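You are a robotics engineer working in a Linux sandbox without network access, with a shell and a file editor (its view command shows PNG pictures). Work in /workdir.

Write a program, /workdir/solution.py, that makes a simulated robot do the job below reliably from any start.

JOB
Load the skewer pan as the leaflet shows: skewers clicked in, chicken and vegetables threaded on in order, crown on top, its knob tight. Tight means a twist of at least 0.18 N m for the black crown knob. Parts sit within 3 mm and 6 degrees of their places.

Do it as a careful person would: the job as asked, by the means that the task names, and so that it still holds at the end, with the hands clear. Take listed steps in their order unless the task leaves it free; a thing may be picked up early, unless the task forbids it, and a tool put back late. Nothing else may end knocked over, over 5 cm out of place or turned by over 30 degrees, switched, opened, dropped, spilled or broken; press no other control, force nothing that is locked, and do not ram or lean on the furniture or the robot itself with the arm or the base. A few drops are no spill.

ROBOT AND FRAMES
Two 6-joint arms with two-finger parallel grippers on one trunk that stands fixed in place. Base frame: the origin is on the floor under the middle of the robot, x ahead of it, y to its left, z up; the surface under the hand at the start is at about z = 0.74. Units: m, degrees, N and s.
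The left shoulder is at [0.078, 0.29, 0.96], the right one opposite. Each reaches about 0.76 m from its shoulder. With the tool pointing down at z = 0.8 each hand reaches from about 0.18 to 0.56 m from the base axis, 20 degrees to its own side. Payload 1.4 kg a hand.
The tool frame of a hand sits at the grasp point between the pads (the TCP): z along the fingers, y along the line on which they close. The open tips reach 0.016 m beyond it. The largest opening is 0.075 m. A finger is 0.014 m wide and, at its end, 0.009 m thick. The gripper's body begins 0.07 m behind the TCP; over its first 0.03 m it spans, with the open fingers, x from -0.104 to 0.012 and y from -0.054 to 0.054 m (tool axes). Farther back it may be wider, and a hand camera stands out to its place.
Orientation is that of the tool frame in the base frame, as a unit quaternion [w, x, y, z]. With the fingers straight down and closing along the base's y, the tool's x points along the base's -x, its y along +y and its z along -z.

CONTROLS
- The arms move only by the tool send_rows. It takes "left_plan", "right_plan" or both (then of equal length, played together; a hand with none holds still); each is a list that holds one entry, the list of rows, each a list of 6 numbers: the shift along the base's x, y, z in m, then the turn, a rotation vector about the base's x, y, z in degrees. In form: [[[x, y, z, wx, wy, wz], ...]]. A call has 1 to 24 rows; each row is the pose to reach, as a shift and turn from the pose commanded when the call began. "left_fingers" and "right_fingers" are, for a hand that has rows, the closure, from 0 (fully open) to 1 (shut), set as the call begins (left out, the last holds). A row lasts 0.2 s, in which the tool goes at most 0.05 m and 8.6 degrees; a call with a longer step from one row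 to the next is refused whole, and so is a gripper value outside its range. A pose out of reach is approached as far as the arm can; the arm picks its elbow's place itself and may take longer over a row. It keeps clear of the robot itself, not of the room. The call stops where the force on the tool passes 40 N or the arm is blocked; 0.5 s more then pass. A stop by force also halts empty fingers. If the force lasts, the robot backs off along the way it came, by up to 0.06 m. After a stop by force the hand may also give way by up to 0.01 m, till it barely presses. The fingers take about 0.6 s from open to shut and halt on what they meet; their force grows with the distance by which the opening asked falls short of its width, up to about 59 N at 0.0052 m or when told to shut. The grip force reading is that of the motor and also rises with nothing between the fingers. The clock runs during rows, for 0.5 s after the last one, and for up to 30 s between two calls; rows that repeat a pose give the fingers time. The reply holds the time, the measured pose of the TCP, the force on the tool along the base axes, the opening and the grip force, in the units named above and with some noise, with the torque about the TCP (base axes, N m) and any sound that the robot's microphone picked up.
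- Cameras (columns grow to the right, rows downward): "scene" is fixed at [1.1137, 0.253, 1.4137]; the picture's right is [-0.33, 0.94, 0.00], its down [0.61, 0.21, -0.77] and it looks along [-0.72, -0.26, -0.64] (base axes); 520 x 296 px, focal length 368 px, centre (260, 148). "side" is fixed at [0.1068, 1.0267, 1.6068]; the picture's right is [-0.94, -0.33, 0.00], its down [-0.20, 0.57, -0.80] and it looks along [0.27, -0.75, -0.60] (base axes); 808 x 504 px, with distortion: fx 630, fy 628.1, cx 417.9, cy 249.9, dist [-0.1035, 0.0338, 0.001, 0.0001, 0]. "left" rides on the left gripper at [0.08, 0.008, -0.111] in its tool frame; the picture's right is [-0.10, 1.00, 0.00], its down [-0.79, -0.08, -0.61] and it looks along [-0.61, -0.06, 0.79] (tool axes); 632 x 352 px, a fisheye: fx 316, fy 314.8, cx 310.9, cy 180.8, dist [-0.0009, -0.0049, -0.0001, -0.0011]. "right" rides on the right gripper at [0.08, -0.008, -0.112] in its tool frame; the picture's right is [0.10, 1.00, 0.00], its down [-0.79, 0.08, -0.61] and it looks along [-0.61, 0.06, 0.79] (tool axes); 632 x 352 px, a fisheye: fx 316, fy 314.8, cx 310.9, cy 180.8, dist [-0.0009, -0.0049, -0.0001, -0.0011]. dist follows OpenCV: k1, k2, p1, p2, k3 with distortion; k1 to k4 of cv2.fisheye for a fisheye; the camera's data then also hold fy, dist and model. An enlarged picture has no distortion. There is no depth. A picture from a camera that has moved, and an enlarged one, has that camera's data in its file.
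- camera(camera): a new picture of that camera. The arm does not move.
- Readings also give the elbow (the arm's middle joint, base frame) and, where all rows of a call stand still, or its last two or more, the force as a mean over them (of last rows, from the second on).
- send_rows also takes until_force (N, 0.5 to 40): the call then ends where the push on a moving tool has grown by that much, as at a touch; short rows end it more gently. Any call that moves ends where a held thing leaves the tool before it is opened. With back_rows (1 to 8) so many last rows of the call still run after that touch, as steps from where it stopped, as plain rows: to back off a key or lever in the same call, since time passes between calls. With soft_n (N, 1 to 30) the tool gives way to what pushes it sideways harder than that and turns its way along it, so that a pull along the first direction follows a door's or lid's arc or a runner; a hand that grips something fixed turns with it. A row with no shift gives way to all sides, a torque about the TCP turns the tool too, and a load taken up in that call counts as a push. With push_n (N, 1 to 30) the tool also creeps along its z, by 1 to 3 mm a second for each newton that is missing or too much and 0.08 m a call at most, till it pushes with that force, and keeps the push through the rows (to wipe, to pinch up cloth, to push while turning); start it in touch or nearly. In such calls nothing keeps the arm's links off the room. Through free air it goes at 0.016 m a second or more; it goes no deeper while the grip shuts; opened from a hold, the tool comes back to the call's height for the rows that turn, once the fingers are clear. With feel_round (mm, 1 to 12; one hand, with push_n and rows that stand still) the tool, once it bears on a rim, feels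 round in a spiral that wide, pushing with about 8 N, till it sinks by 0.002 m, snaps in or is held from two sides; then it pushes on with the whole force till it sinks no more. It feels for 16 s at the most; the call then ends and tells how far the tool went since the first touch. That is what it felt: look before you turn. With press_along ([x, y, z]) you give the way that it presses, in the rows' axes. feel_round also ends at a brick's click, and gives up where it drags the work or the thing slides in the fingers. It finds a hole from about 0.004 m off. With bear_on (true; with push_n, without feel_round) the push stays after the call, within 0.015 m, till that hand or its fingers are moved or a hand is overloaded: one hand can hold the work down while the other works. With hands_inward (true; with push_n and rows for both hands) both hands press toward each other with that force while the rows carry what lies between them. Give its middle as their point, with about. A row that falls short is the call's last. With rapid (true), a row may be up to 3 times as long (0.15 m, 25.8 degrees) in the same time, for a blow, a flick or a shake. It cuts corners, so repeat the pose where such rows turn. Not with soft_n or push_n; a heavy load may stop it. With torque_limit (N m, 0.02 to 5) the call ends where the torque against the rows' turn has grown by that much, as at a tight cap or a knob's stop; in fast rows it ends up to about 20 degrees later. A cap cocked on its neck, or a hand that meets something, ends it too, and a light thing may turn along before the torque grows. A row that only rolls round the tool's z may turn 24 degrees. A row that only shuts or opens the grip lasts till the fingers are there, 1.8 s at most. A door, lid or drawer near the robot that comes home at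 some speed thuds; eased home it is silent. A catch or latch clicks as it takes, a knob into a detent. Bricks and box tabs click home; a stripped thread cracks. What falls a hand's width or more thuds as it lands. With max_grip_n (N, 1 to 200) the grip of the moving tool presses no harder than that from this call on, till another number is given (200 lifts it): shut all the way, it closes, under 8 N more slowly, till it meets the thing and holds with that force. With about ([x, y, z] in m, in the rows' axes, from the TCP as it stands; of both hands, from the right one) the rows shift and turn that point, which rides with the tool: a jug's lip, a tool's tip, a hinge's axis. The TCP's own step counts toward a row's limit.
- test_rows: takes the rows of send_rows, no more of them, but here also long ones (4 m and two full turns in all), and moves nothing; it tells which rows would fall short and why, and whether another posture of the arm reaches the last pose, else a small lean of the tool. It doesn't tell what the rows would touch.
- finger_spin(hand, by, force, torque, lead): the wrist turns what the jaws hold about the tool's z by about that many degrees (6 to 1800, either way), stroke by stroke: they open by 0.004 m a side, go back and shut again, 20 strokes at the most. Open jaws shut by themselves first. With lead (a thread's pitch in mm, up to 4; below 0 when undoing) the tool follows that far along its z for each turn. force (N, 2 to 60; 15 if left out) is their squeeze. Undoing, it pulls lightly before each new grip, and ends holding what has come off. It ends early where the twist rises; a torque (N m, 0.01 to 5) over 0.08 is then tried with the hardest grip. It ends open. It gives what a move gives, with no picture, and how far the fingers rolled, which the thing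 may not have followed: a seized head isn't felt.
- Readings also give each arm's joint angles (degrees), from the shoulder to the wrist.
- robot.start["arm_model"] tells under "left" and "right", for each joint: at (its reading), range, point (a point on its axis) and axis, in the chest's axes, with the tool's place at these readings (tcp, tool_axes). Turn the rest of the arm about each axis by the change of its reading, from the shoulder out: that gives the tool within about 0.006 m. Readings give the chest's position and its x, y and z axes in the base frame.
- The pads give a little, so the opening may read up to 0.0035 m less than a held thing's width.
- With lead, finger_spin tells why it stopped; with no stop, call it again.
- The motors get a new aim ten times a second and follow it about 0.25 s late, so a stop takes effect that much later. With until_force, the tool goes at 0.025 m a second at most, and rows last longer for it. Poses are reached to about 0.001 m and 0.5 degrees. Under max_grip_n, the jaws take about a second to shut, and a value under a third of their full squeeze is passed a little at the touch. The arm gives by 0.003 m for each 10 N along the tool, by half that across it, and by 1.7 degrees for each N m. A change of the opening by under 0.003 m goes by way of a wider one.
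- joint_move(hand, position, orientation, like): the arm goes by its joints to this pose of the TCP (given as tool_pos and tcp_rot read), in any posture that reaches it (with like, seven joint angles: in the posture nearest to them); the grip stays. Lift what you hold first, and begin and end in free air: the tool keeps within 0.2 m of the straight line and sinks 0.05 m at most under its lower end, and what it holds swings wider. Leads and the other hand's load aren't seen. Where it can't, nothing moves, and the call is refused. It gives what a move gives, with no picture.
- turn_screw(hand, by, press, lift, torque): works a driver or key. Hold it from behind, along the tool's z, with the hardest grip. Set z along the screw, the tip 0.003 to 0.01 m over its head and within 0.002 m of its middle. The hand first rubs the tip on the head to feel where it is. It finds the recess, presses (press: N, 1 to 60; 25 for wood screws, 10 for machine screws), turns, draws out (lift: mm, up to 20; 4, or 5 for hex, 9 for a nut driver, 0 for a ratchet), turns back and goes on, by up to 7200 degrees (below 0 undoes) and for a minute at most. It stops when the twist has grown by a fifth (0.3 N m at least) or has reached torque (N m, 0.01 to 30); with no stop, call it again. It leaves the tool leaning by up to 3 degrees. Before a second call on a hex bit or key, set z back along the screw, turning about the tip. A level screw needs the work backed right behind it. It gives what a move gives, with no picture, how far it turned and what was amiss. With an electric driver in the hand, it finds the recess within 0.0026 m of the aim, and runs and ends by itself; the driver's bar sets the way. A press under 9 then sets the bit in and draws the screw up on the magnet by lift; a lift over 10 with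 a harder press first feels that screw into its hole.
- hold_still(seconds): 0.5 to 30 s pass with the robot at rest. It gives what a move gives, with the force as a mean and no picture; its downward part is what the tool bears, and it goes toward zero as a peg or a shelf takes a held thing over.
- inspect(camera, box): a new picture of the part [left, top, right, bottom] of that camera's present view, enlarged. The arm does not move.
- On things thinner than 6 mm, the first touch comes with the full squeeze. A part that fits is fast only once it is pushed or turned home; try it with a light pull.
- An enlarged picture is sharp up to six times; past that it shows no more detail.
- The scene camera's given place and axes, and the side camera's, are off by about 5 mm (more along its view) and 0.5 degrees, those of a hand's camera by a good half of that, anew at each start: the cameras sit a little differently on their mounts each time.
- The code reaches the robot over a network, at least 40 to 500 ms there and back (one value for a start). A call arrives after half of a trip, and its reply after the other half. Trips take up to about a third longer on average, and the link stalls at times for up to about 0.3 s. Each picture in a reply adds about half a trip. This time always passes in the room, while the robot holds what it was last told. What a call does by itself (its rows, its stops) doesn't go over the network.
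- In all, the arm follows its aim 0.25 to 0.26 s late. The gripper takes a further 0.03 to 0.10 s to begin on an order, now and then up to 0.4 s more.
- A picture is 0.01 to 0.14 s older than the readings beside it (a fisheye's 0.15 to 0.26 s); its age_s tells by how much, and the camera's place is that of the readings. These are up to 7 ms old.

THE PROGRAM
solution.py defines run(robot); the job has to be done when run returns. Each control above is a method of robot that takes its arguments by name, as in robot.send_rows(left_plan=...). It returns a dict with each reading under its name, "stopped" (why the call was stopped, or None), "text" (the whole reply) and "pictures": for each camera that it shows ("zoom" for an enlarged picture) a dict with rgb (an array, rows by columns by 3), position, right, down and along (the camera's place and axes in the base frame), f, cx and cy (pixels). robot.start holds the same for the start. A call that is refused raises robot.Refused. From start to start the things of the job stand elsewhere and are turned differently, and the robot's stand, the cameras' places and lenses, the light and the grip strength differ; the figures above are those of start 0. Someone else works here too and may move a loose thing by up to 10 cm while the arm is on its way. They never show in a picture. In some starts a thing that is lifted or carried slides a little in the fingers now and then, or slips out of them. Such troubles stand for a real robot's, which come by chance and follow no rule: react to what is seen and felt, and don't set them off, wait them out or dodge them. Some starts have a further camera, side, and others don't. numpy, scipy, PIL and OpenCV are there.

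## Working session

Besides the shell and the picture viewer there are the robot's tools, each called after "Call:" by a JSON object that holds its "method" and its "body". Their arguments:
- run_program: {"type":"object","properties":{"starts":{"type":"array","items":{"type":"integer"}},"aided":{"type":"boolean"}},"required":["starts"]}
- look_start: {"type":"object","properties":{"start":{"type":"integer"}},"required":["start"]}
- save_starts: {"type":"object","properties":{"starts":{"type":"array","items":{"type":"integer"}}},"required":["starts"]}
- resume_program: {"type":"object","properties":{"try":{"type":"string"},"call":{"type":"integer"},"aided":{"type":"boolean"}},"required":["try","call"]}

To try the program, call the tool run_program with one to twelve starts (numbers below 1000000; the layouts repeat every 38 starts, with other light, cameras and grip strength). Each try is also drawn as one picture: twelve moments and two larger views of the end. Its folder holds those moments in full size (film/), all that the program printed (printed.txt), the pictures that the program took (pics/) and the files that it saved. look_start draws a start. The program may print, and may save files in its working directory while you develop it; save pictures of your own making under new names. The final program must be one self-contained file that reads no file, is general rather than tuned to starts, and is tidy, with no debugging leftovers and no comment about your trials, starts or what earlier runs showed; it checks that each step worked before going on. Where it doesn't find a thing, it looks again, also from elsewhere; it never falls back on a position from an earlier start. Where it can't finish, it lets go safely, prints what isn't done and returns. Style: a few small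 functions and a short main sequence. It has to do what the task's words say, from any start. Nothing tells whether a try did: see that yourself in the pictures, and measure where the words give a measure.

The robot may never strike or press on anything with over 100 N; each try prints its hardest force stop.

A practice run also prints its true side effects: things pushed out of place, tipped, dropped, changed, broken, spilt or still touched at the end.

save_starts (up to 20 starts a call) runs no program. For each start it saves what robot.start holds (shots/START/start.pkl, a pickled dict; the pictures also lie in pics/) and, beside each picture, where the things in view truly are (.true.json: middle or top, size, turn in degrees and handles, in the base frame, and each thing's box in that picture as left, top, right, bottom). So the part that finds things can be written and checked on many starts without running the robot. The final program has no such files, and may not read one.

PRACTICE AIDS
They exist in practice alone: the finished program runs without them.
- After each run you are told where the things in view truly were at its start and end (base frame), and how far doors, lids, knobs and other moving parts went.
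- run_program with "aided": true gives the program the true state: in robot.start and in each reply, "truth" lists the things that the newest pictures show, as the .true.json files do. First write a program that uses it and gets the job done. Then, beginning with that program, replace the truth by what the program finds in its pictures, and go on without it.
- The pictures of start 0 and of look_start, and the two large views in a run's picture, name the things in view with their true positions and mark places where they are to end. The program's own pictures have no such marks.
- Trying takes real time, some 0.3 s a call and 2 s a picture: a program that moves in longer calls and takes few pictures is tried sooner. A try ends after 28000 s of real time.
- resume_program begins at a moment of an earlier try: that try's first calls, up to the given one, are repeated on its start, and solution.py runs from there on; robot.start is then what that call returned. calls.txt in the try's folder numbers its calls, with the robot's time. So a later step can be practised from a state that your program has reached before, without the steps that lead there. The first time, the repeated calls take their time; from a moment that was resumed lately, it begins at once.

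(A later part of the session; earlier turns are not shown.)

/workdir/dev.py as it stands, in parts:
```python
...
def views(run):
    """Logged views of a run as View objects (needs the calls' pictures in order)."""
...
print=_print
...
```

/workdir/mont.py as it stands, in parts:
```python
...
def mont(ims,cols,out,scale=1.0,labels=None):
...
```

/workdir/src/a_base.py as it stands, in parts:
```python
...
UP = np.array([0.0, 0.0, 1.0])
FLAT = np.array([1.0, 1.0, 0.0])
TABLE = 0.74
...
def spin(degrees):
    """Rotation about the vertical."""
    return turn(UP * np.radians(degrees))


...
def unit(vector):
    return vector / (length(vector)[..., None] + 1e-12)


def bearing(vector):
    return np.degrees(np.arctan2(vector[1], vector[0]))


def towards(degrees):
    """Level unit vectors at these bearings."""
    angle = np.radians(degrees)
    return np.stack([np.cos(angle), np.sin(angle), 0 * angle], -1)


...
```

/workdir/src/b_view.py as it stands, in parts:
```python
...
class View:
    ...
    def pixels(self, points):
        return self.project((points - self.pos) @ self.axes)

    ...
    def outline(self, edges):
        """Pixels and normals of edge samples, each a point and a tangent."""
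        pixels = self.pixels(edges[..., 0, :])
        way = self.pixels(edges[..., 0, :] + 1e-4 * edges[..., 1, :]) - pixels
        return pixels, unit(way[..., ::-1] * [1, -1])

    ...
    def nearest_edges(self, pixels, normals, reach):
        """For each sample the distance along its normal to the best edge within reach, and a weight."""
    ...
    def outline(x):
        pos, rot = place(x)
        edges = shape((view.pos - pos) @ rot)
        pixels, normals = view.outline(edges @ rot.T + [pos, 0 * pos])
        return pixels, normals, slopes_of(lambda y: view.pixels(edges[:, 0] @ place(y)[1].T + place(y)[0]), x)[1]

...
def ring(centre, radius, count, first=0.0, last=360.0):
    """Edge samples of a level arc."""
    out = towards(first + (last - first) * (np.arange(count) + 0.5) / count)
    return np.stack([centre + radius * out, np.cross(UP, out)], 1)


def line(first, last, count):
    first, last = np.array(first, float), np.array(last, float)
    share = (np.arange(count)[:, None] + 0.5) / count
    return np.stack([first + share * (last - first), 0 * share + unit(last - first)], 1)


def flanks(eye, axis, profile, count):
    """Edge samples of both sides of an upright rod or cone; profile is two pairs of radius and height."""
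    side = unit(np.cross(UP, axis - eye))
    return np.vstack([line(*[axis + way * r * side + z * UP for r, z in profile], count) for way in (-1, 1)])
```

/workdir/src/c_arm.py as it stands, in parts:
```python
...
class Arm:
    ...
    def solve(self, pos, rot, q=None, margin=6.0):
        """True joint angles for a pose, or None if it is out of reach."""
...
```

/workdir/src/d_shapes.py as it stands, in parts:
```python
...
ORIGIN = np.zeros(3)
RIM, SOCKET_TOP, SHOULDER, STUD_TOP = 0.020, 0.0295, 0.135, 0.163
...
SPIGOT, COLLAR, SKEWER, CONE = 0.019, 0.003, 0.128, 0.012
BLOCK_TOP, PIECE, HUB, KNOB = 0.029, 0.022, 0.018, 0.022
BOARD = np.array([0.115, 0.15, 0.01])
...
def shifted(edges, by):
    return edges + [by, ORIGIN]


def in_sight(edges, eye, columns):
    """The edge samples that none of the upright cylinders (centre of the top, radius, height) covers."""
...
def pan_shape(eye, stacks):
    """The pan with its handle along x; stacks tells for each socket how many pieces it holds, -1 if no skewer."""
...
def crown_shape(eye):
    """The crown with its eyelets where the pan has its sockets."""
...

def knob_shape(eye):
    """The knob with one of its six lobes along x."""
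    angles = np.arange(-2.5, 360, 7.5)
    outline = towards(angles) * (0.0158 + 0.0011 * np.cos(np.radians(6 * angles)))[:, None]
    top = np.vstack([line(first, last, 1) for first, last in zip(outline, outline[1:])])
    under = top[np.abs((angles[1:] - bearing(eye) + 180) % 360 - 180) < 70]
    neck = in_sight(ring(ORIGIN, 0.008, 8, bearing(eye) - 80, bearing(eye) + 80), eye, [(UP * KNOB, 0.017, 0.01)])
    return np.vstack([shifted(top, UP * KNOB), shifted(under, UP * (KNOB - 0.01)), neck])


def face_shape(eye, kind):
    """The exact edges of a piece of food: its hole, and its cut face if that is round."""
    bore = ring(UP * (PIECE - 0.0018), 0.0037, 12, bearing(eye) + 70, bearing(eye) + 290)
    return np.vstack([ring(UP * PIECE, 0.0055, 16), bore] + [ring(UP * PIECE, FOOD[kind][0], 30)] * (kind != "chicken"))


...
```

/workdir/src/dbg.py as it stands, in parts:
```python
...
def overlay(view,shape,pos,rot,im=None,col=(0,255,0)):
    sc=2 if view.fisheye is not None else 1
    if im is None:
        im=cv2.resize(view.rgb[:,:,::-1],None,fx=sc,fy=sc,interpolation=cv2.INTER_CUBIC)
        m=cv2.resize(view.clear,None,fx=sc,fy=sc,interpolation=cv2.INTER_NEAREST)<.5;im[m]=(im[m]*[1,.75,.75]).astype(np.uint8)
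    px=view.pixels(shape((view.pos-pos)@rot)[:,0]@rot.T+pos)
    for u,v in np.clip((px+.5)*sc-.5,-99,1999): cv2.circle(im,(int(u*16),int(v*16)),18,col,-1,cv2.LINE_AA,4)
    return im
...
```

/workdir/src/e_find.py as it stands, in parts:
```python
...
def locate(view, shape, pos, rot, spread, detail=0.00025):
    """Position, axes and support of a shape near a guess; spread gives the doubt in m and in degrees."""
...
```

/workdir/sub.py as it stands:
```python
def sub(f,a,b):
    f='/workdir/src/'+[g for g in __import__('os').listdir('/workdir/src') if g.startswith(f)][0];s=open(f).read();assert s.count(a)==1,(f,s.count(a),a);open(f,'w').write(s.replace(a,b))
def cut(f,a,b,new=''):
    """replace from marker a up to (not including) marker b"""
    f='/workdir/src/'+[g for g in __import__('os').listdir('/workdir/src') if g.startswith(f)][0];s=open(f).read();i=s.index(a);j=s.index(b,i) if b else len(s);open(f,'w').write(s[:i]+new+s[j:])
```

```bash
cd /workdir && grep "half\|stroke\|STOP\|  knob\|SOUND\|TROUB\|plan" runs/027_start0/log.txt | cut -c1-190 | awk 'NR<14 || NR%6<2' | head -60; ls runs/027_start0 | head -20; ls runs/027_start2/*knob* | tail -30
```

```text
   SOUND 33 ['right hand out of reach, approached as far as the arm can: row 6 (row 6: joint 4 at its end (1 is at the shoulder); short by 0.017 m and 2.0 degrees)']
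plan pass right[ 0.4 -0.0  0.7] [(10, 20), (10, 67)]
plan drag[-62.7 -31.0  -0.0] [(25, 19)]
plan crown [(10, 0)]
plan deliver [(10, -21)]
plan knob [(10, 67)]
plan deliver [(8, 18)]
half 60
stroke 0 t 327.3 q [15.0 43.1 55.6 76.7 96.8 58.2] aim-q [-0.5 -2.1  3.7 -0.5  0.5  1.3] T [0.15, -0.09, 0.09] F [12.9, 4.5, 4.8] gap 0.0307 head -41.883744875845565
   SOUND 169 ['heard: thud']
  knob [ 1.2  3.6 12.5] 53.522384935623585 pan -98.0 -97.73681492723394
stroke 1 t 345.5 q [15.1 43.8 56.3 77.1 96.9 58.6] aim-q [-0.6 -2.7  3.0 -0.9  0.4  0.9] T [0.11, -0.05, 0.06] F [8.9, 4.2, 0.3] gap 0.0 head -41.94176573365155
  knob [-0.6 -1.3  8.8] 25.886340344700315 pan -98.0 -97.94147613812783
stroke 4 t 395.7 q [15.2 44.0 56.4 76.5 96.7 58.1] aim-q [-0.7 -3.0  3.2 -0.6  0.6  1.5] T [0.15, -0.06, 0.13] F [12.9, 4.3, 1.1] gap 0.0 head -41.378954776836466
  knob [-0.6 -0.8  8.2] 30.131816233078276 pan -98.0 -98.15175676800672
stroke 7 t 448.8 q [15.3 43.8 56.7 76.3 96.9 58.4] aim-q [-0.8 -2.9  3.3 -0.7  0.4  1.2] T [0.08, -0.08, 0.04] F [12.0, 5.0, 1.3] gap 0.0009 head -41.58498514620595
  knob [-0.4 -0.1  6.9] 28.79221218235551 pan -98.0 -97.7314657629013
stroke 10 t 501.7 q [15.5 44.3 55.8 76.8 97.1 58.6] aim-q [-0.9 -3.3  4.2 -1.4  0.3  1.1] T [0.14, -0.08, 0.09] F [12.7, 4.5, 2.7] gap 0.0001 head -41.57086579756311
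  knob [-2.1  0.0  6.0] 39.73987134761376 pan -98.0 -98.02262051836044
stroke 13 t 554.8 q [15.2 44.3 56.0 76.3 96.7 58.0] aim-q [-0.7 -3.2  4.2 -1.1  0.6  1.6] T [0.14, -0.11, 0.08] F [13.0, 4.7, 3.0] gap 0.0 head -41.29885855790835
  knob [0.7 0.5 5.4] 16.361922137426554 pan -98.0 -98.2636220096536
stroke 16 t 608.9 q [15.3 44.1 56.4 76.1 96.7 58.2] aim-q [-0.8 -3.1  4.3 -1.3  0.6  1.4] T [0.15, -0.06, 0.12] F [10.7, 4.3, 3.5] gap 0.0 head -41.40807942119685
  knob [0.7 1.2 4.7] 15.287668229619346 pan -98.0 -97.69200123039762
stroke 19 t 659.9 q [15.3 44.0 56.5 75.9 96.8 58.4] aim-q [-0.8 -2.9  4.3 -1.2  0.5  1.2] T [0.17, -0.08, 0.1] F [11.4, 3.6, 1.9] gap 0.0 head -41.64398716749355
  knob [-1.6 -3.5  1.4] 57.79723041140516 pan -98.0 -97.99651810463948
stroke 22 t 712.5 q [15.2 43.6 57.1 75.3 97.2 58.0] aim-q [-0.8 -2.6  4.1 -0.9  0.1  1.6] T [0.17, -0.09, 0.11] F [12.7, 4.2, 2.5] gap 0.0 head -41.37456687257048
  knob [ 0.9 -3.6  0.2] 36.14283559817027 pan -98.0 -97.81178196492401
stroke 24 t 742.4 q [15.2 44.3 57.0 75.3 97.0 58.5] aim-q [-0.7 -3.3  4.2 -1.0  0.4  1.1] T [0.16, -0.05, 0.13] F [8.3, 4.1, 0.3] gap 0.0057 head -41.8181097270724
  knob [ 1.2 -2.9 -0.7] 29.855936179039485 pan -98.0 -97.44908713844207
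stroke 27 t 800.1 q [15.3 43.7 57.5 74.8 97.4 58.3] aim-q [-0.8 -2.9  4.3 -0.9 -0.0  1.3] T [0.17, -0.1, 0.13] F [8.3, 2.8, 0.2] gap 0.0054 head -41.58173733621734
  knob [ 0.4 -3.9 -1.8] 44.44745514303191 pan -98.0 -97.95869934466474
stroke 30 t 857.5 q [15.1 44.1 57.0 75.0 97.3 58.3] aim-q [-0.5 -3.0  4.5 -1.0  0.1  1.4] T [0.16, -0.11, 0.1] F [8.9, 3.9, 2.3] gap 0.0053 head -41.77082383264109
  knob [ 0.4 -4.1 -2.8] 40.92952061514942 pan -98.0 -97.9271456365295
stroke 33 t 916.2 q [15.3 43.6 57.9 74.3 97.4 58.3] aim-q [-0.7 -2.8  3.9 -0.5 -0.0  1.4] T [0.19, -0.1, 0.16] F [8.7, 3.9, 1.8] gap 0.0052 head -41.60162098813978
  knob [ 0.3 -3.1 -2.1] 42.22106700854062 pan -98.0 -97.69204275773727
stroke 36 t 973.5 q [15.4 43.5 58.0 74.6 97.2 58.5] aim-q [-0.9 -2.8  4.0 -0.9  0.2  1.1] T [0.17, -0.11, 0.15] F [5.4, 2.1, 0.2] gap 0.0051 head -41.67076000633452
  knob [-1.3 -3.1 -1.8] 54.30492785268072 pan -98.0 -97.98699258918032
stroke 39 t 1031.8 q [15.2 43.1 58.6 73.8 97.3 58.7] aim-q [-0.6 -2.5  3.6 -0.1  0.0  1.0] T [0.14, -0.06, 0.14] F [13.7, 3.7, 3.3] gap 0.0049 head -42.15358361306074
  knob [-1.9 -2.9 -1.7] 13.805381746901535 pan -98.0 -97.62748268586482
calls.txt
film
film.png
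log.txt
pics
printed.txt
solution.py
survey1.pkl
t001_spot.jpg
t002_spot.jpg
t003_pan.jpg
t004_pan.jpg
t005_pan.jpg
t006_pan.jpg
t007_pan.jpg
t008_pan.jpg
t009_crown.jpg
t010_knob.jpg
t011_squash.jpg
t012_face.jpg
runs/027_start2/t105_knob.jpg
runs/027_start2/t106_knob.jpg
runs/027_start2/t108_knob.jpg
runs/027_start2/t110_knob.jpg
runs/027_start2/t112_knob.jpg
runs/027_start2/t114_knob.jpg
runs/027_start2/t116_knob.jpg
runs/027_start2/t118_knob.jpg
runs/027_start2/t120_knob.jpg
runs/027_start2/t122_knob.jpg
runs/027_start2/t124_knob.jpg
runs/027_start2/t126_knob.jpg
runs/027_start2/t128_knob.jpg
runs/027_start2/t130_knob.jpg
runs/027_start2/t132_knob.jpg
runs/027_start2/t134_knob.jpg
runs/027_start2/t136_knob.jpg
runs/027_start2/t138_knob.jpg
runs/027_start2/t140_knob.jpg
runs/027_start2/t142_knob.jpg
runs/027_start2/t144_knob.jpg
runs/027_start2/t146_knob.jpg
runs/027_start2/t148_knob.jpg
runs/027_start2/t150_knob.jpg
runs/027_start2/t152_knob.jpg
runs/027_start2/t154_knob.jpg
runs/027_start2/t156_knob.jpg
runs/027_start2/t158_knob.jpg
runs/027_start2/t160_knob.jpg
runs/027_start2/t162_knob.jpg
```

```bash
cd /workdir && grep -n "" runs/027_start0/log.txt | sed -n '/plan knob/,/stroke 2 /p' | cut -c1-220; cat mont.py
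```

```text
170:plan knob [(10, 67)]
171:  [103] knob 0.72 [441.6 -11.8 744.8] [-0.3 -0.3 82.6]
172:  [104] knob 0.73 [440.4 -13.2 744.3] [ 0.6 -1.5 82.4]
173:  grasp t 296.5 err [ 0.2 -0.8 -3.4] [-0.1  0.4 -0.0] F [0.1, -0.3, 3.8] gap 0.0561 []
174:  lifted t 301.0 p [441.5 -14.3 807.3] F [1.1, 0.6, -3.9] gap 0.0307 []
175:plan deliver [(8, 18)]
176:  [105] knob 0.54 [ 491.8 -165.4  931.9] [-0.7  1.7 33.0]
177:  [106] pan 0.50 [ 490.9 -164.1  740.5] [  0.1  -0.0 -97.3]
178:half 60
179:  [107] knob 0.76 [ 486.5 -165.2  918.0] [ 1.9 -1.3 92.5]
180:  [108] pan 0.52 [ 489.8 -162.7  740.0] [  0.1   0.1 -97.6]
181:  hold t 310.5 off [-3.1 -1.7 25.1] tilt [ 0.4 -1.9] in hand [ 2.7  0.9 22.2] F [10.1, 2.2, 0.9] gap 0.0307
182:  [109] knob 0.78 [ 491.0 -162.0  908.0] [ 1.3 -0.7 92.8]
183:  [110] pan 0.54 [ 488.3 -164.4  739.6] [ -0.1   0.1 -97.5]
184:  hold t 312.8 off [ 2.1  2.4 15.4] tilt [ 0.3 -1.3] in hand [ 2.7  1.0 22.4] F [-10.7, -5.1, -2.8] gap 0.0307
185:  [111] knob 0.76 [ 488.8 -163.1  911.3] [ 0.2  0.0 92.3]
186:  [112] pan 0.58 [ 491.2 -163.6  740.5] [  0.2  -0.1 -97.5]
187:  hold t 314.9 off [-1.6  0.6 17.8] tilt [ 0.4 -0.0] in hand [ 2.7  0.8 22.6] F [13.0, 3.0, 1.3] gap 0.0307
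188:  [113] knob 0.74 [ 488.5 -163.1  910.9] [ 0.1  0.3 92.4]
189:  [114] pan 0.50 [ 488.9 -164.3  740.0] [ -0.1   0.1 -97.7]
190:  hold t 317.0 off [-0.6  1.2 18.0] tilt [0.2 0.1] in hand [ 2.6  0.8 22.8] F [9.9, 2.3, 1.5] gap 0.0307
191:  [115] knob 0.79 [ 489.5 -163.0  912.3] [-0.5 -0.1 92.6]
192:  [116] pan 0.56 [ 489.1 -164.1  739.7] [ -0.1   0.0 -97.7]
193:  hold t 319.2 off [ 0.2  1.1 19.6] tilt [-0.5  0.2] in hand [ 2.6  0.7 22.9] F [14.6, 5.8, 2.9] gap 0.0307
194:  [117] knob 0.72 [ 489.6 -162.8  906.9] [ 0.1 -0.6 92.9]
195:  [118] pan 0.58 [ 490.1 -164.0  740.2] [  0.1  -0.1 -97.5]
196:  hold t 321.7 off [-0.3  1.1 13.7] tilt [-0.2 -0.4] in hand [ 2.4  0.8 23.0] F [13.3, 5.1, 4.0] gap 0.0307
197:stroke 0 t 327.3 q [15.0 43.1 55.6 76.7 96.8 58.2] aim-q [-0.5 -2.1  3.7 -0.5  0.5  1.3] T [0.15, -0.09, 0.09] F [12.9, 4.5, 4.8] gap 0.0307 head -41.883744875845565
198:   SOUND 169 ['heard: thud']
199:  [119] knob 0.15 [ 491.1 -160.5  905.5] [-0.1  0.0 -6.5]
200:  [120] pan 0.46 [ 489.5 -164.1  739.8] [ -0.1   0.1 -97.8]
201:  knob [ 1.2  3.6 12.5] 53.522384935623585 pan -98.0 -97.73681492723394
202:stroke 1 t 345.5 q [15.1 43.8 56.3 77.1 96.9 58.6] aim-q [-0.6 -2.7  3.0 -0.9  0.4  0.9] T [0.11, -0.05, 0.06] F [8.9, 4.2, 0.3] gap 0.0 head -41.94176573365155
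203:  [121] knob 0.28 [ 490.1 -164.6  901.8] [ 0.0 -0.0 25.9]
204:  [122] pan 0.58 [ 491.5 -163.1  740.5] [  0.1  -0.1 -97.9]
205:  knob [-0.6 -1.3  8.8] 25.886340344700315 pan -98.0 -97.94147613812783
206:stroke 2 t 361.9 q [15.1 44.2 56.1 76.8 96.7 58.1] aim-q [-0.6 -2.9  2.8 -0.5  0.6  1.5] T [0.14, -0.08, 0.13] F [11.6, 4.2, 1.8] gap 0.0001 head -41.45643527449255
import sys,cv2,numpy as np
def mont(ims,cols,out,scale=1.0,labels=None):
    ims=[cv2.imread(i) if isinstance(i,str) else i for i in ims]
    ims=[cv2.resize(i,None,fx=scale,fy=scale,interpolation=cv2.INTER_AREA if scale<1 else cv2.INTER_CUBIC) for i in ims]
    h=max(i.shape[0] for i in ims);w=max(i.shape[1] for i in ims)
    rows=-(-len(ims)//cols)
    M=np.zeros((rows*h,cols*w,3),np.uint8)
    for k,i in enumerate(ims):
        i=i.copy()
        if labels: cv2.putText(i,str(labels[k]),(4,16),0,0.5,(0,255,255),1,cv2.LINE_AA)
        M[k//cols*h:k//cols*h+i.shape[0],k%cols*w:k%cols*w+i.shape[1]]=i
    cv2.imwrite(out,M)
if __name__=='__main__':
    fs=sys.argv[4:]
    mont(fs,int(sys.argv[2]),sys.argv[1],float(sys.argv[3]),[f.split('/')[-1][:-4] for f in fs])
```

```bash
cd /workdir && r=runs/027_start0; python mont.py pics/m.png 3 0.75 $r/t113_knob.jpg $r/t115_knob.jpg $r/t117_knob.jpg $r/t118_pan.jpg $r/t119_knob.jpg $r/t120_pan.jpg; grep -n "" runs/027_start2/log.txt | sed -n '/half/,/stroke 0 /p' | grep hold | cut -c1-200
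```

```text
175:  hold t 219.3 off [ 0.1 -1.7 21.3] tilt [ 1.1 -0.9] in hand [ 2.7 -0.4 23.4] F [10.7, 4.5, 2.3] gap 0.0307
178:  hold t 221.3 off [ 0.8  0.3 17.9] tilt [-0.3 -0.4] in hand [ 2.9 -0.2 23.6] F [9.6, 4.3, 1.8] gap 0.0307
181:  hold t 223.7 off [ 1.6 -1.5 11.3] tilt [-0.8 -0.2] in hand [ 2.9  0.0 23.7] F [9.0, 3.8, 1.8] gap 0.0307
```

View /workdir/pics/m.png

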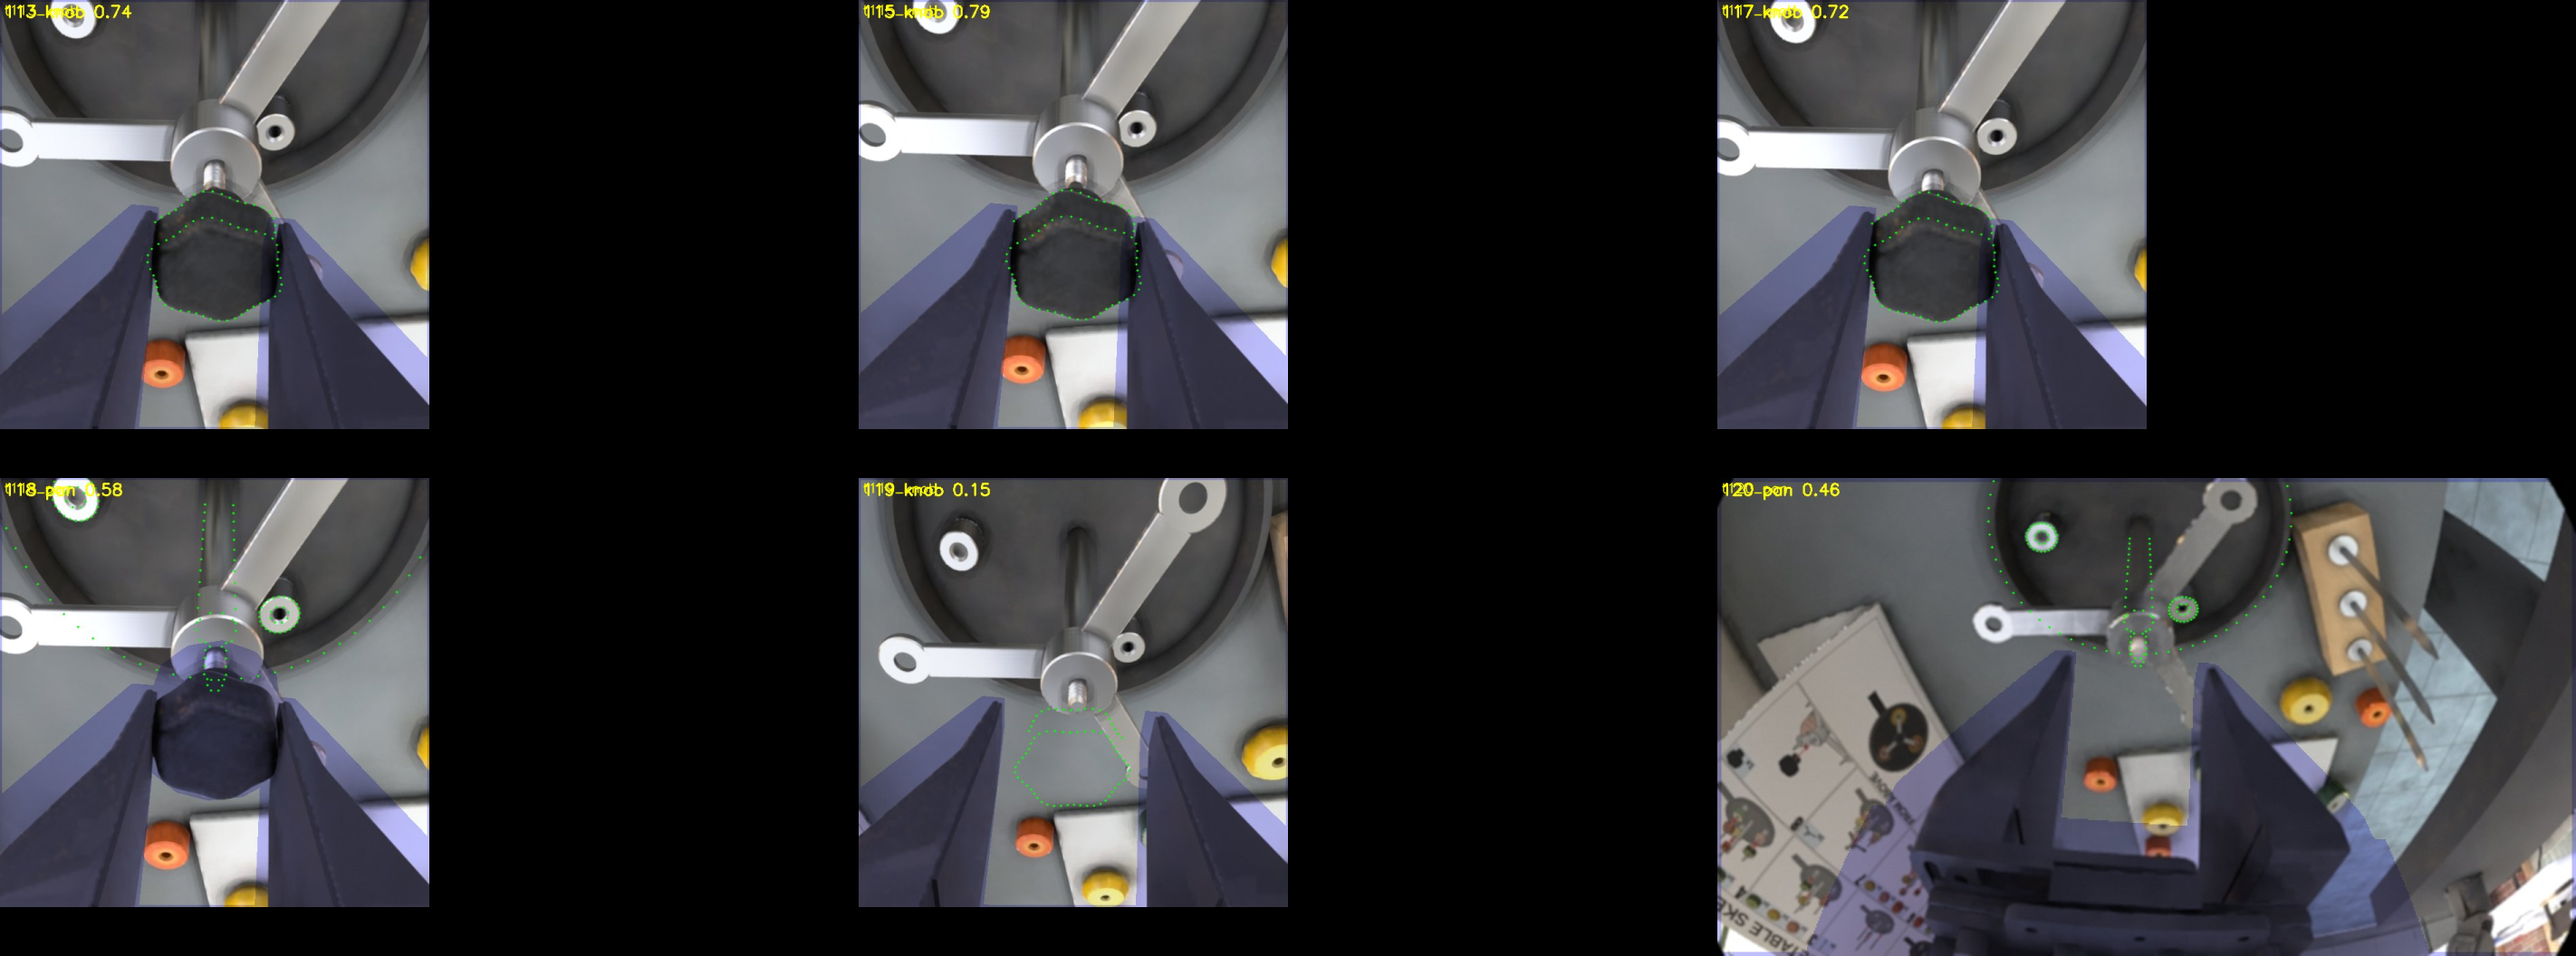

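```bash
cd /workdir && cat > k6.py <<'E'
from dev import *
V=views('027_start2')
Z=[v for v in V if v.log['zoom']][-30:]
ims=[]
for v in Z[::4][:6]:
    st=v.log['state'];c=np.r_[st[15:17],TABLE];R=spin(st[17])
    print(v.file,v.log['gap'],(v.pos-c)*1000)
    ims.append(v.rgb[:,:,::-1])
mont(ims,3,'pics/m.png',.9)
E
python k6.py
```

```text
/workdir/runs/027_start2/pics/138_zoom.png 0.0563 [-162.98 -156.62  177.57]
/workdir/runs/027_start2/pics/153_zoom.png 0.0307 [ 53.75 -84.32 284.36]
/workdir/runs/027_start2/pics/194_zoom.png 0.047 [ 52.16 -83.93 279.88]
/workdir/runs/027_start2/pics/237_zoom.png 0.0471 [ 52.82 -83.91 278.31]
/workdir/runs/027_start2/pics/279_zoom.png 0.0468 [ 52.12 -84.38 276.15]
/workdir/runs/027_start2/pics/313_zoom.png 0.0382 [ 52.19 -85.47 272.55]
```

View /workdir/pics/m.png

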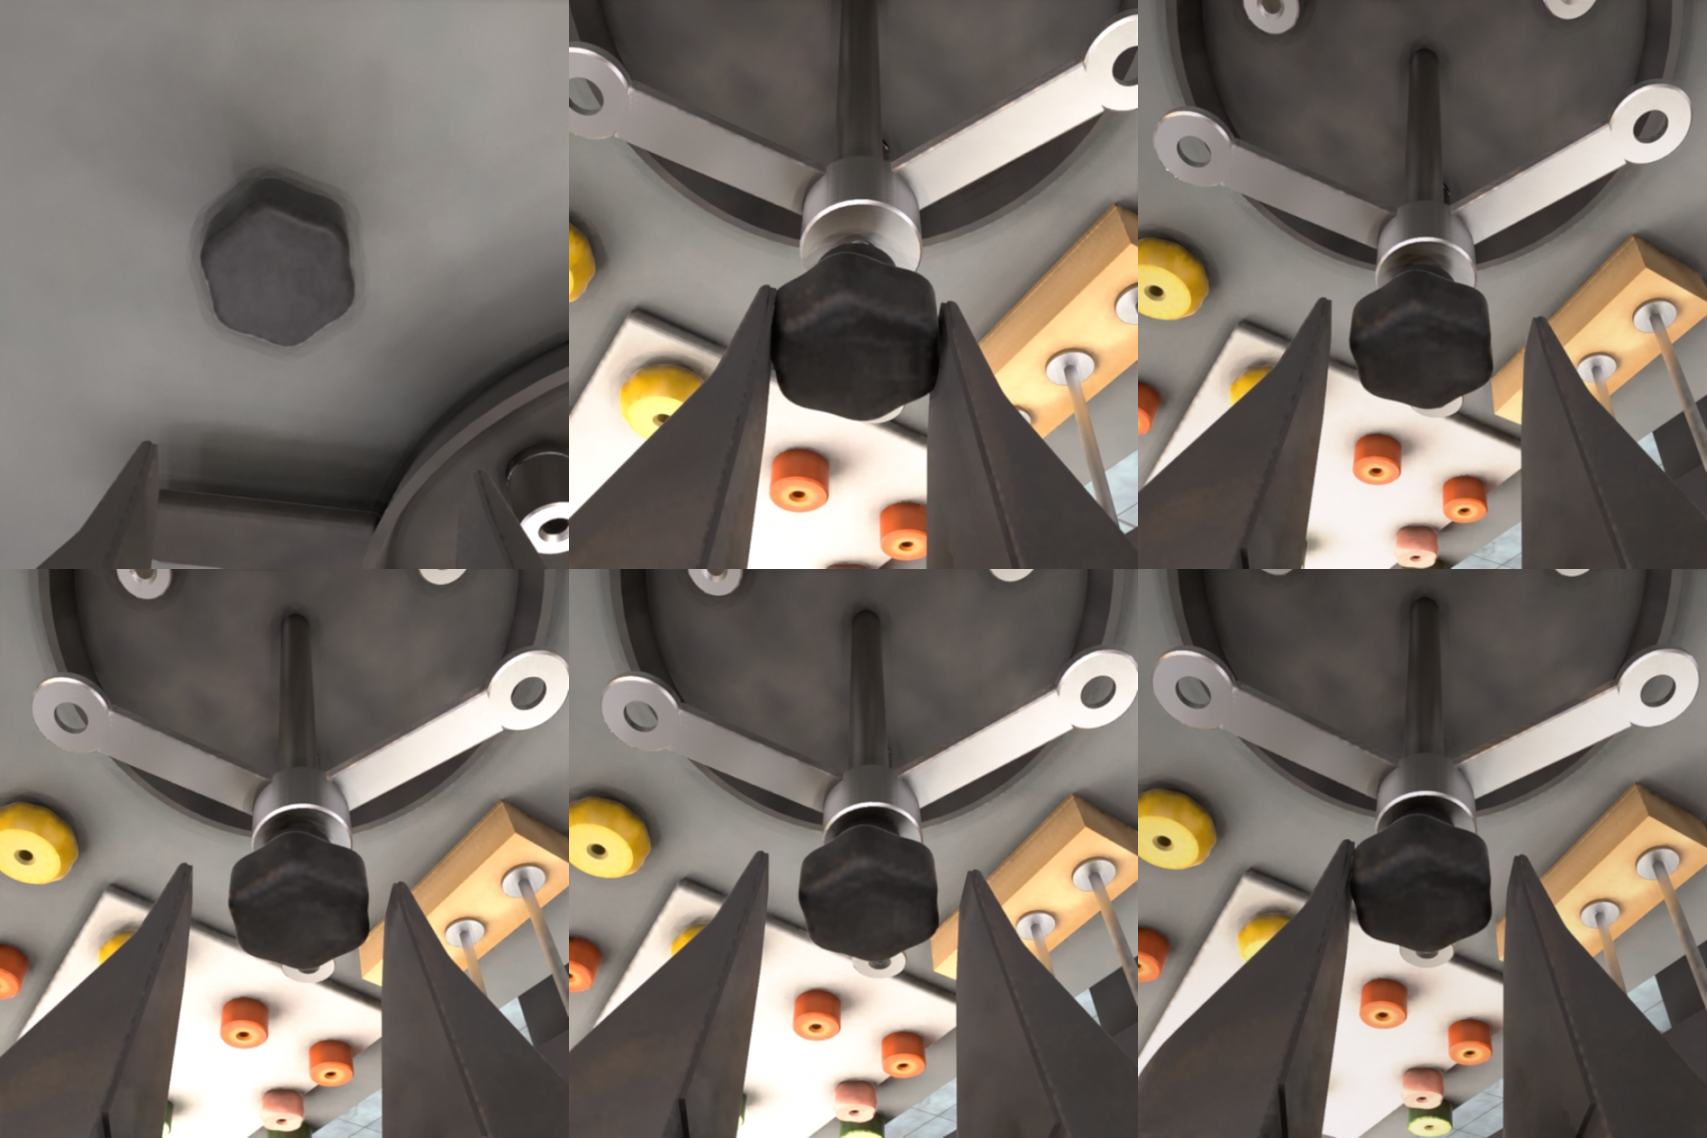

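```bash
cd /workdir && cat > k6.py <<'E'
from dev import *
V=views('027_start2')
Z=[v for v in V if v.log['zoom'] and v.log['gap']>.04 and int(v.file.split('/')[-1].split('_')[0])>155]
def both(eye):
    a=in_sight(pan_shape(eye,[-1]*3),eye,[(UP*(SHOULDER+HUB),.0125,HUB),(UP*.182,.018,.03)])
    return a
def hub(eye):
    c=shifted(crown_shape(eye-UP*SHOULDER),UP*SHOULDER)
    return in_sight(c,eye,[(UP*.182,.018,.012),(UP*.17,.009,.017)])
def kshape(p,eye):
    x,y,top,yaw,r,a,th,rn,zn=p
    ang=np.arange(-2.5,360,5.);o=towards(ang+yaw)*(r+a*np.cos(np.radians(6*ang)))[:,None]
    t=np.vstack([line(f,l,1) for f,l in zip(o,o[1:])]);c=np.array([x,y,0]);b=bearing(eye)
    d=np.abs((ang[1:]+YAW[0]-b+180)%360-180)
    far=t[d>105];near=t[d<60]
    return np.vstack([shifted(far,c+UP*top),shifted(near,c+UP*(top-th)),shifted(near,c+UP*top),flanks(eye,c,[(r,top-th+.002),(r,top-.002)],0),ring(c+UP*zn,rn,12,b-50,b+50)]),len(far),len(near)
ims=[]
for v in Z[:16]:
    st=v.log['state'];c=np.r_[st[15:17],TABLE];R=spin(st[17])
    p1,R1,s1=locate(v,both,c,R,[.002]*3+[.5,.5,1])
    p2,R2,s2=locate(v,hub,p1,R1,[.001]*3+[.5,.5,4])
    eye=(v.pos-p2)@R2
    f=max((locate(v,knob_shape,p2+UP*.158,spin(a),[.0015,.0015,.003,.3,.3,8]) for a in range(0,60,15)),key=lambda f:f[2])
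    YAW=[bearing(R2.T@f[1][:,0])]
    p=np.array([0,0,((f[0]-p2)@R2)[2]+.022-.003,YAW[0],.016,.0011,.01,.008,((f[0]-p2)@R2)[2]-.003])
    prior=np.array([1e-4,1e-4,.005,10,.002,.001,.003,1e-5,.005]);p0=p.copy()
    W=lambda p:kshape(p,eye)[0]@R2.T+[p2,0*p2]
    for reach in (14,10,8,6,5,4,4,3):
        px,n=v.outline(W(p));off,w=v.nearest_edges(px,n,reach)
        J=np.stack([np.sum((v.pixels(W(p+1e-3*prior*e)[:,0])-px)*n,1)/1e-3 for e in np.eye(9)],1)
        s=np.zeros(9)
        for _ in range(5):
            ww=w/(1+(3*(off-J@s)/reach)**2);s=np.linalg.solve(J.T*ww@J+np.eye(9),J.T@(ww*off)+(p0-p)/prior)
        p=p+s*prior
    print(v.file[-12:],'%.2f %.2f'%(s1,s2),((p2-p1)*1000),'top,r,a,th,zn',p[[2,4,5,6,8]]*1000,'H',(p[2]-p[8])*1000)
    im=overlay(v,lambda e:kshape(p,eye)[0],p2,R2);im=overlay(v,hub,p2,R2,im,(0,0,255));ims.append(cv2.resize(im[180:480,170:470],None,fx=2,fy=2,interpolation=cv2.INTER_CUBIC))
mont(ims[::5],3,'pics/m.png',1)
E
python k6.py
```

```text
161_zoom.png 0.82 0.65 [-0.59  0.05 -0.14] top,r,a,th,zn [182.97  15.94   0.71  10.97 158.03] H 24.947801783838486
172_zoom.png 0.78 0.71 [-0.63  0.09 -0.28] top,r,a,th,zn [182.22  16.16   0.68  10.37 157.59] H 24.62809176244274
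183_zoom.png 0.80 0.65 [-0.71  0.16 -0.22] top,r,a,th,zn [182.01  15.96   0.71  10.92 157.32] H 24.69215681244258
194_zoom.png 0.78 0.65 [-0.64  0.13 -0.15] top,r,a,th,zn [181.60  15.94   0.71  10.98 156.73] H 24.874250186128656
205_zoom.png 0.82 0.70 [-0.42  0.04 -0.30] top,r,a,th,zn [180.79  16.14   0.72  10.46 156.18] H 24.6079118529465
216_zoom.png 0.82 0.62 [-0.38 -0.11 -0.40] top,r,a,th,zn [180.38  15.97   0.69  10.78 155.71] H 24.665126607080424
227_zoom.png 0.78 0.69 [-0.54  0.10 -0.24] top,r,a,th,zn [179.71  16.05   0.77  10.47 155.17] H 24.543737816445642
237_zoom.png 0.81 0.62 [-0.47  0.16 -0.18] top,r,a,th,zn [179.14  16.08   0.70  10.24 156.82] H 22.3120930677001
248_zoom.png 0.80 0.65 [-0.36  0.16 -0.41] top,r,a,th,zn [178.72  16.12   0.78  10.40 154.97] H 23.755078327209993
259_zoom.png 0.80 0.71 [-0.30 -0.21 -0.40] top,r,a,th,zn [178.04  16.22   0.95  10.37 155.96] H 22.08082401620365
269_zoom.png 0.77 0.65 [-0.39  0.13 -0.30] top,r,a,th,zn [177.75  16.12   0.90  10.44 155.61] H 22.132035303749408
279_zoom.png 0.79 0.65 [-0.26 -0.10 -0.25] top,r,a,th,zn [177.38  15.98   0.79  10.91 154.89] H 22.49295884980468
287_zoom.png 0.78 0.70 [-0.46 -0.21 -0.40] top,r,a,th,zn [177.28  16.33   0.84  10.32 152.50] H 24.775960204775654
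295_zoom.png 0.79 0.72 [-0.40 -0.26 -0.47] top,r,a,th,zn [177.19  16.16   0.78  11.00 153.92] H 23.2710162925856
303_zoom.png 0.78 0.67 [-0.28 -0.19 -0.33] top,r,a,th,zn [177.46  16.16   0.91  11.20 152.47] H 24.988579933641315
323_zoom.png 0.56 0.28 [-1.14  0.15  1.56] top,r,a,th,zn [173.54  14.54   1.31  15.21 147.96] H 25.57527521333644
```

View /workdir/pics/m.png

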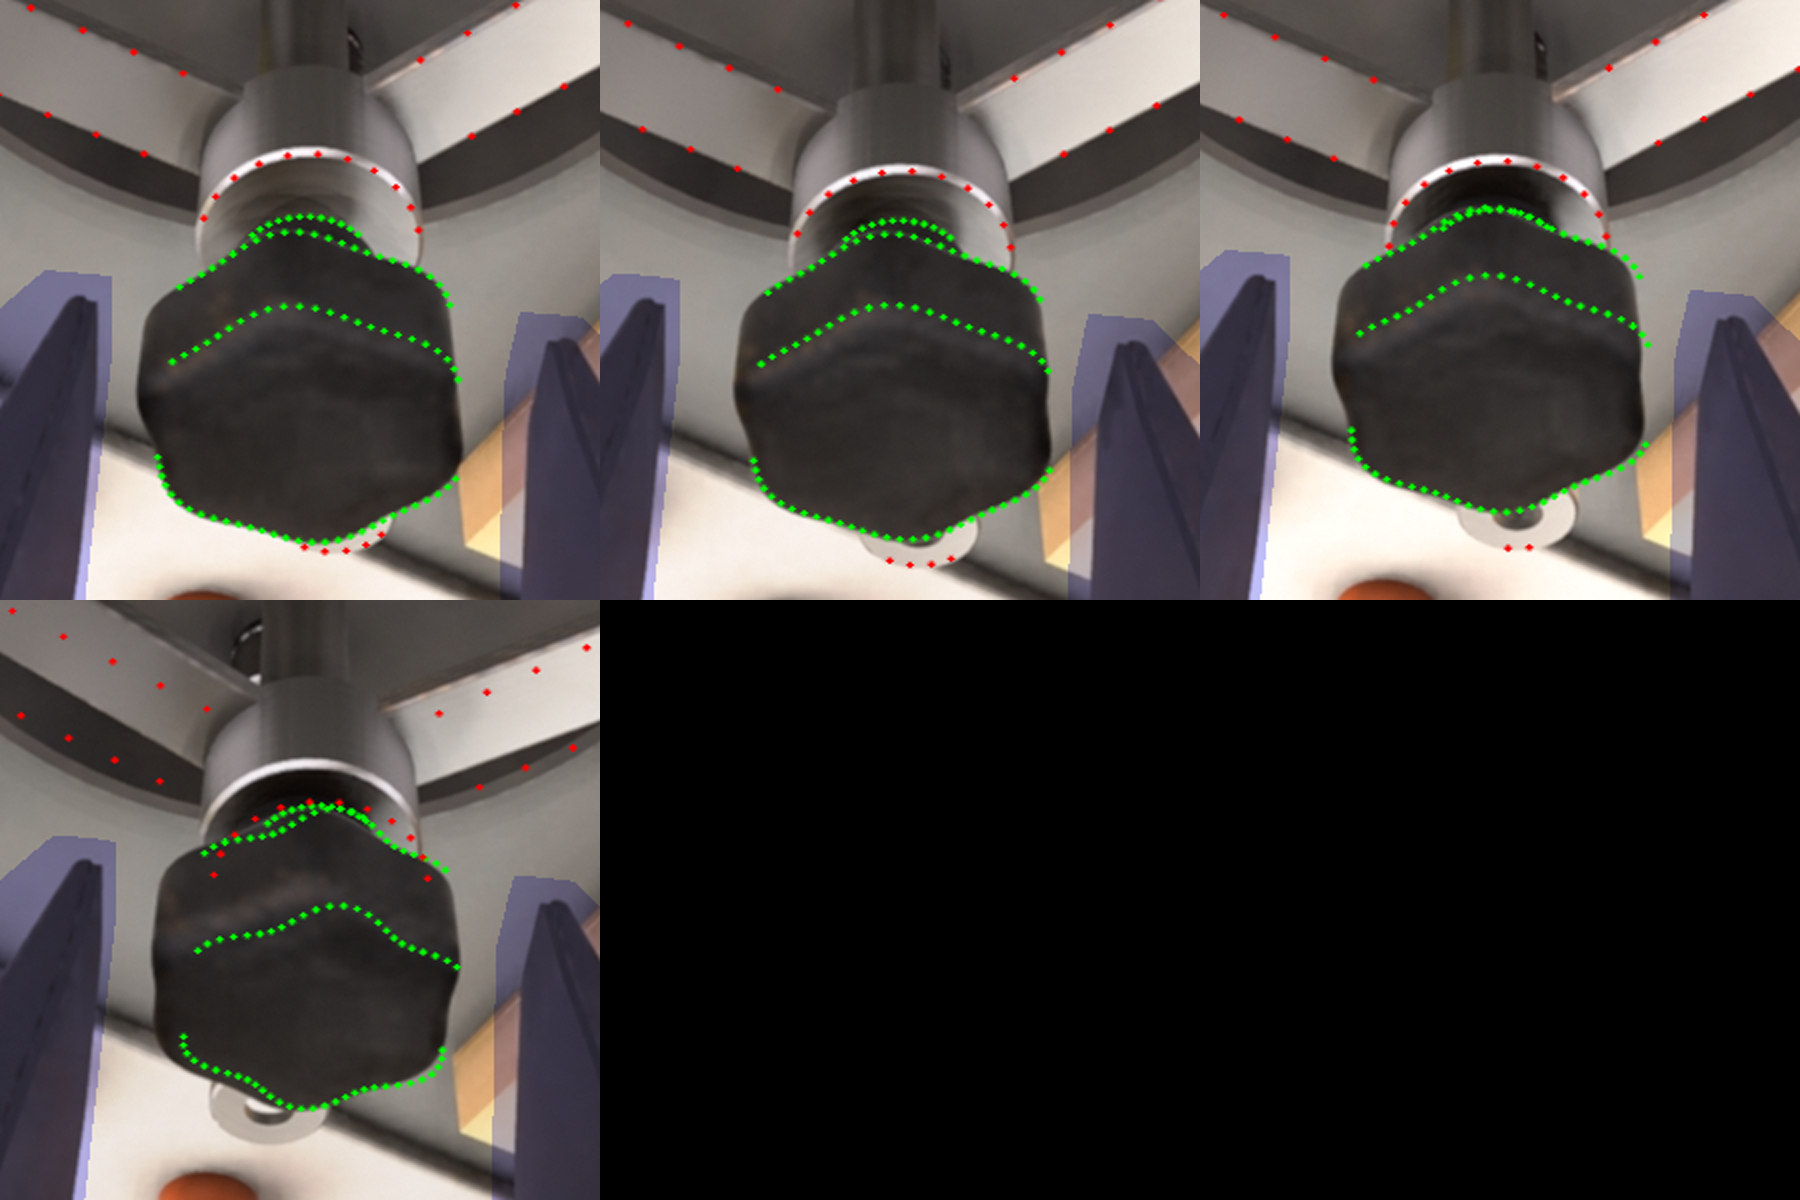

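```bash
cd /workdir && cat sub.py
python - <<'E'
from sub import *
sub('d_','0.029, 0.022, 0.018, 0.022','0.029, 0.022, 0.018, 0.0243')
cut('d_','def knob_shape','def face_shape','''def knob_shape(eye):
    """The knob's silhouette, with one of its six lobes along x."""
    angles = np.arange(-3.0, 360, 6)
    outline = towards(angles) * (0.01605 + 0.00075 * np.cos(np.radians(6 * angles)))[:, None]
    edges = np.vstack([line(first, last, 1) for first, last in zip(outline, outline[1:])])
    edges[:, 0, 2] = KNOB - 0.0106 * (edges[:, 0] @ (eye * FLAT) > 0.0003)
    neck = in_sight(ring(ORIGIN, 0.0082, 8, bearing(eye) - 60, bearing(eye) + 60), eye, [(UP * KNOB, 0.017, 0.0106)])
    return np.vstack([edges, neck])


''')
E
cat > k7.py <<'E'
from dev import *
V=views('027_start2')
Z=[v for v in V if v.log['zoom'] and int(v.file.split('/')[-1].split('_')[0])>135]
def both(eye): return in_sight(pan_shape(eye,[-1]*3),eye,[(UP*(SHOULDER+HUB),.0125,HUB),(UP*.182,.018,.03)])
for v in Z[:22]:
    st=v.log['state'];c=np.r_[st[15:17],TABLE];R=spin(st[17])
    p1,R1,s1=locate(v,both,c,R,[.002]*3+[.5,.5,1])
    f=max((locate(v,knob_shape,p1+UP*.158,spin(a),[.005,.005,.005,.3,.3,8]) for a in range(0,60,15)),key=lambda f:f[2])
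    d=(f[0]-p1)@R1@R.T;h=unit((v.pos-p1)*FLAT)
    print(v.file[-12:],'%.2f %.2f'%(s1,f[2]),'toward cam %.2f side %.2f z %.2f'%(d@h*1000,d@np.cross(UP,h)*1000,d[2]*1000-153))
E
python k7.py
```

```text
def sub(f,a,b):
    f='/workdir/src/'+[g for g in __import__('os').listdir('/workdir/src') if g.startswith(f)][0];s=open(f).read();assert s.count(a)==1,(f,s.count(a),a);open(f,'w').write(s.replace(a,b))
def cut(f,a,b,new=''):
    """replace from marker a up to (not including) marker b"""
    f='/workdir/src/'+[g for g in __import__('os').listdir('/workdir/src') if g.startswith(f)][0];s=open(f).read();i=s.index(a);j=s.index(b,i) if b else len(s);open(f,'w').write(s[:i]+new+s[j:])
138_zoom.png 0.00 0.00 toward cam 0.00 side 0.00 z 5.00
141_zoom.png 0.00 0.00 toward cam 0.00 side 0.00 z 5.00
149_zoom.png 0.80 0.96 toward cam 0.17 side -1.28 z 16.97
151_zoom.png 0.82 0.97 toward cam -1.35 side 0.41 z 13.96
153_zoom.png 0.82 0.90 toward cam 0.29 side 0.07 z 7.02
161_zoom.png 0.82 0.97 toward cam -0.99 side -0.05 z 5.37
172_zoom.png 0.78 0.97 toward cam -0.95 side -0.21 z 4.67
183_zoom.png 0.80 0.95 toward cam -1.05 side -0.18 z 4.14
194_zoom.png 0.78 0.92 toward cam -0.91 side -0.34 z 3.87
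205_zoom.png 0.82 0.94 toward cam -1.18 side -0.07 z 3.08
216_zoom.png 0.82 0.95 toward cam -1.02 side -0.11 z 2.55
227_zoom.png 0.78 0.90 toward cam -1.15 side -0.14 z 2.01
237_zoom.png 0.81 0.87 toward cam -1.20 side 0.00 z 1.59
248_zoom.png 0.80 0.88 toward cam -1.09 side -0.22 z 0.96
259_zoom.png 0.80 0.88 toward cam -0.96 side -0.17 z 0.67
269_zoom.png 0.77 0.92 toward cam -1.25 side -0.17 z -0.05
279_zoom.png 0.79 0.83 toward cam -1.09 side -0.08 z -0.25
287_zoom.png 0.78 0.91 toward cam -1.06 side -0.07 z -0.48
295_zoom.png 0.79 0.83 toward cam -1.04 side 0.11 z -0.58
303_zoom.png 0.78 0.92 toward cam -1.05 side -0.15 z -0.43
313_zoom.png 0.66 0.92 toward cam 1.34 side -0.17 z -0.13
323_zoom.png 0.56 0.89 toward cam 0.64 side 0.04 z -0.30
```

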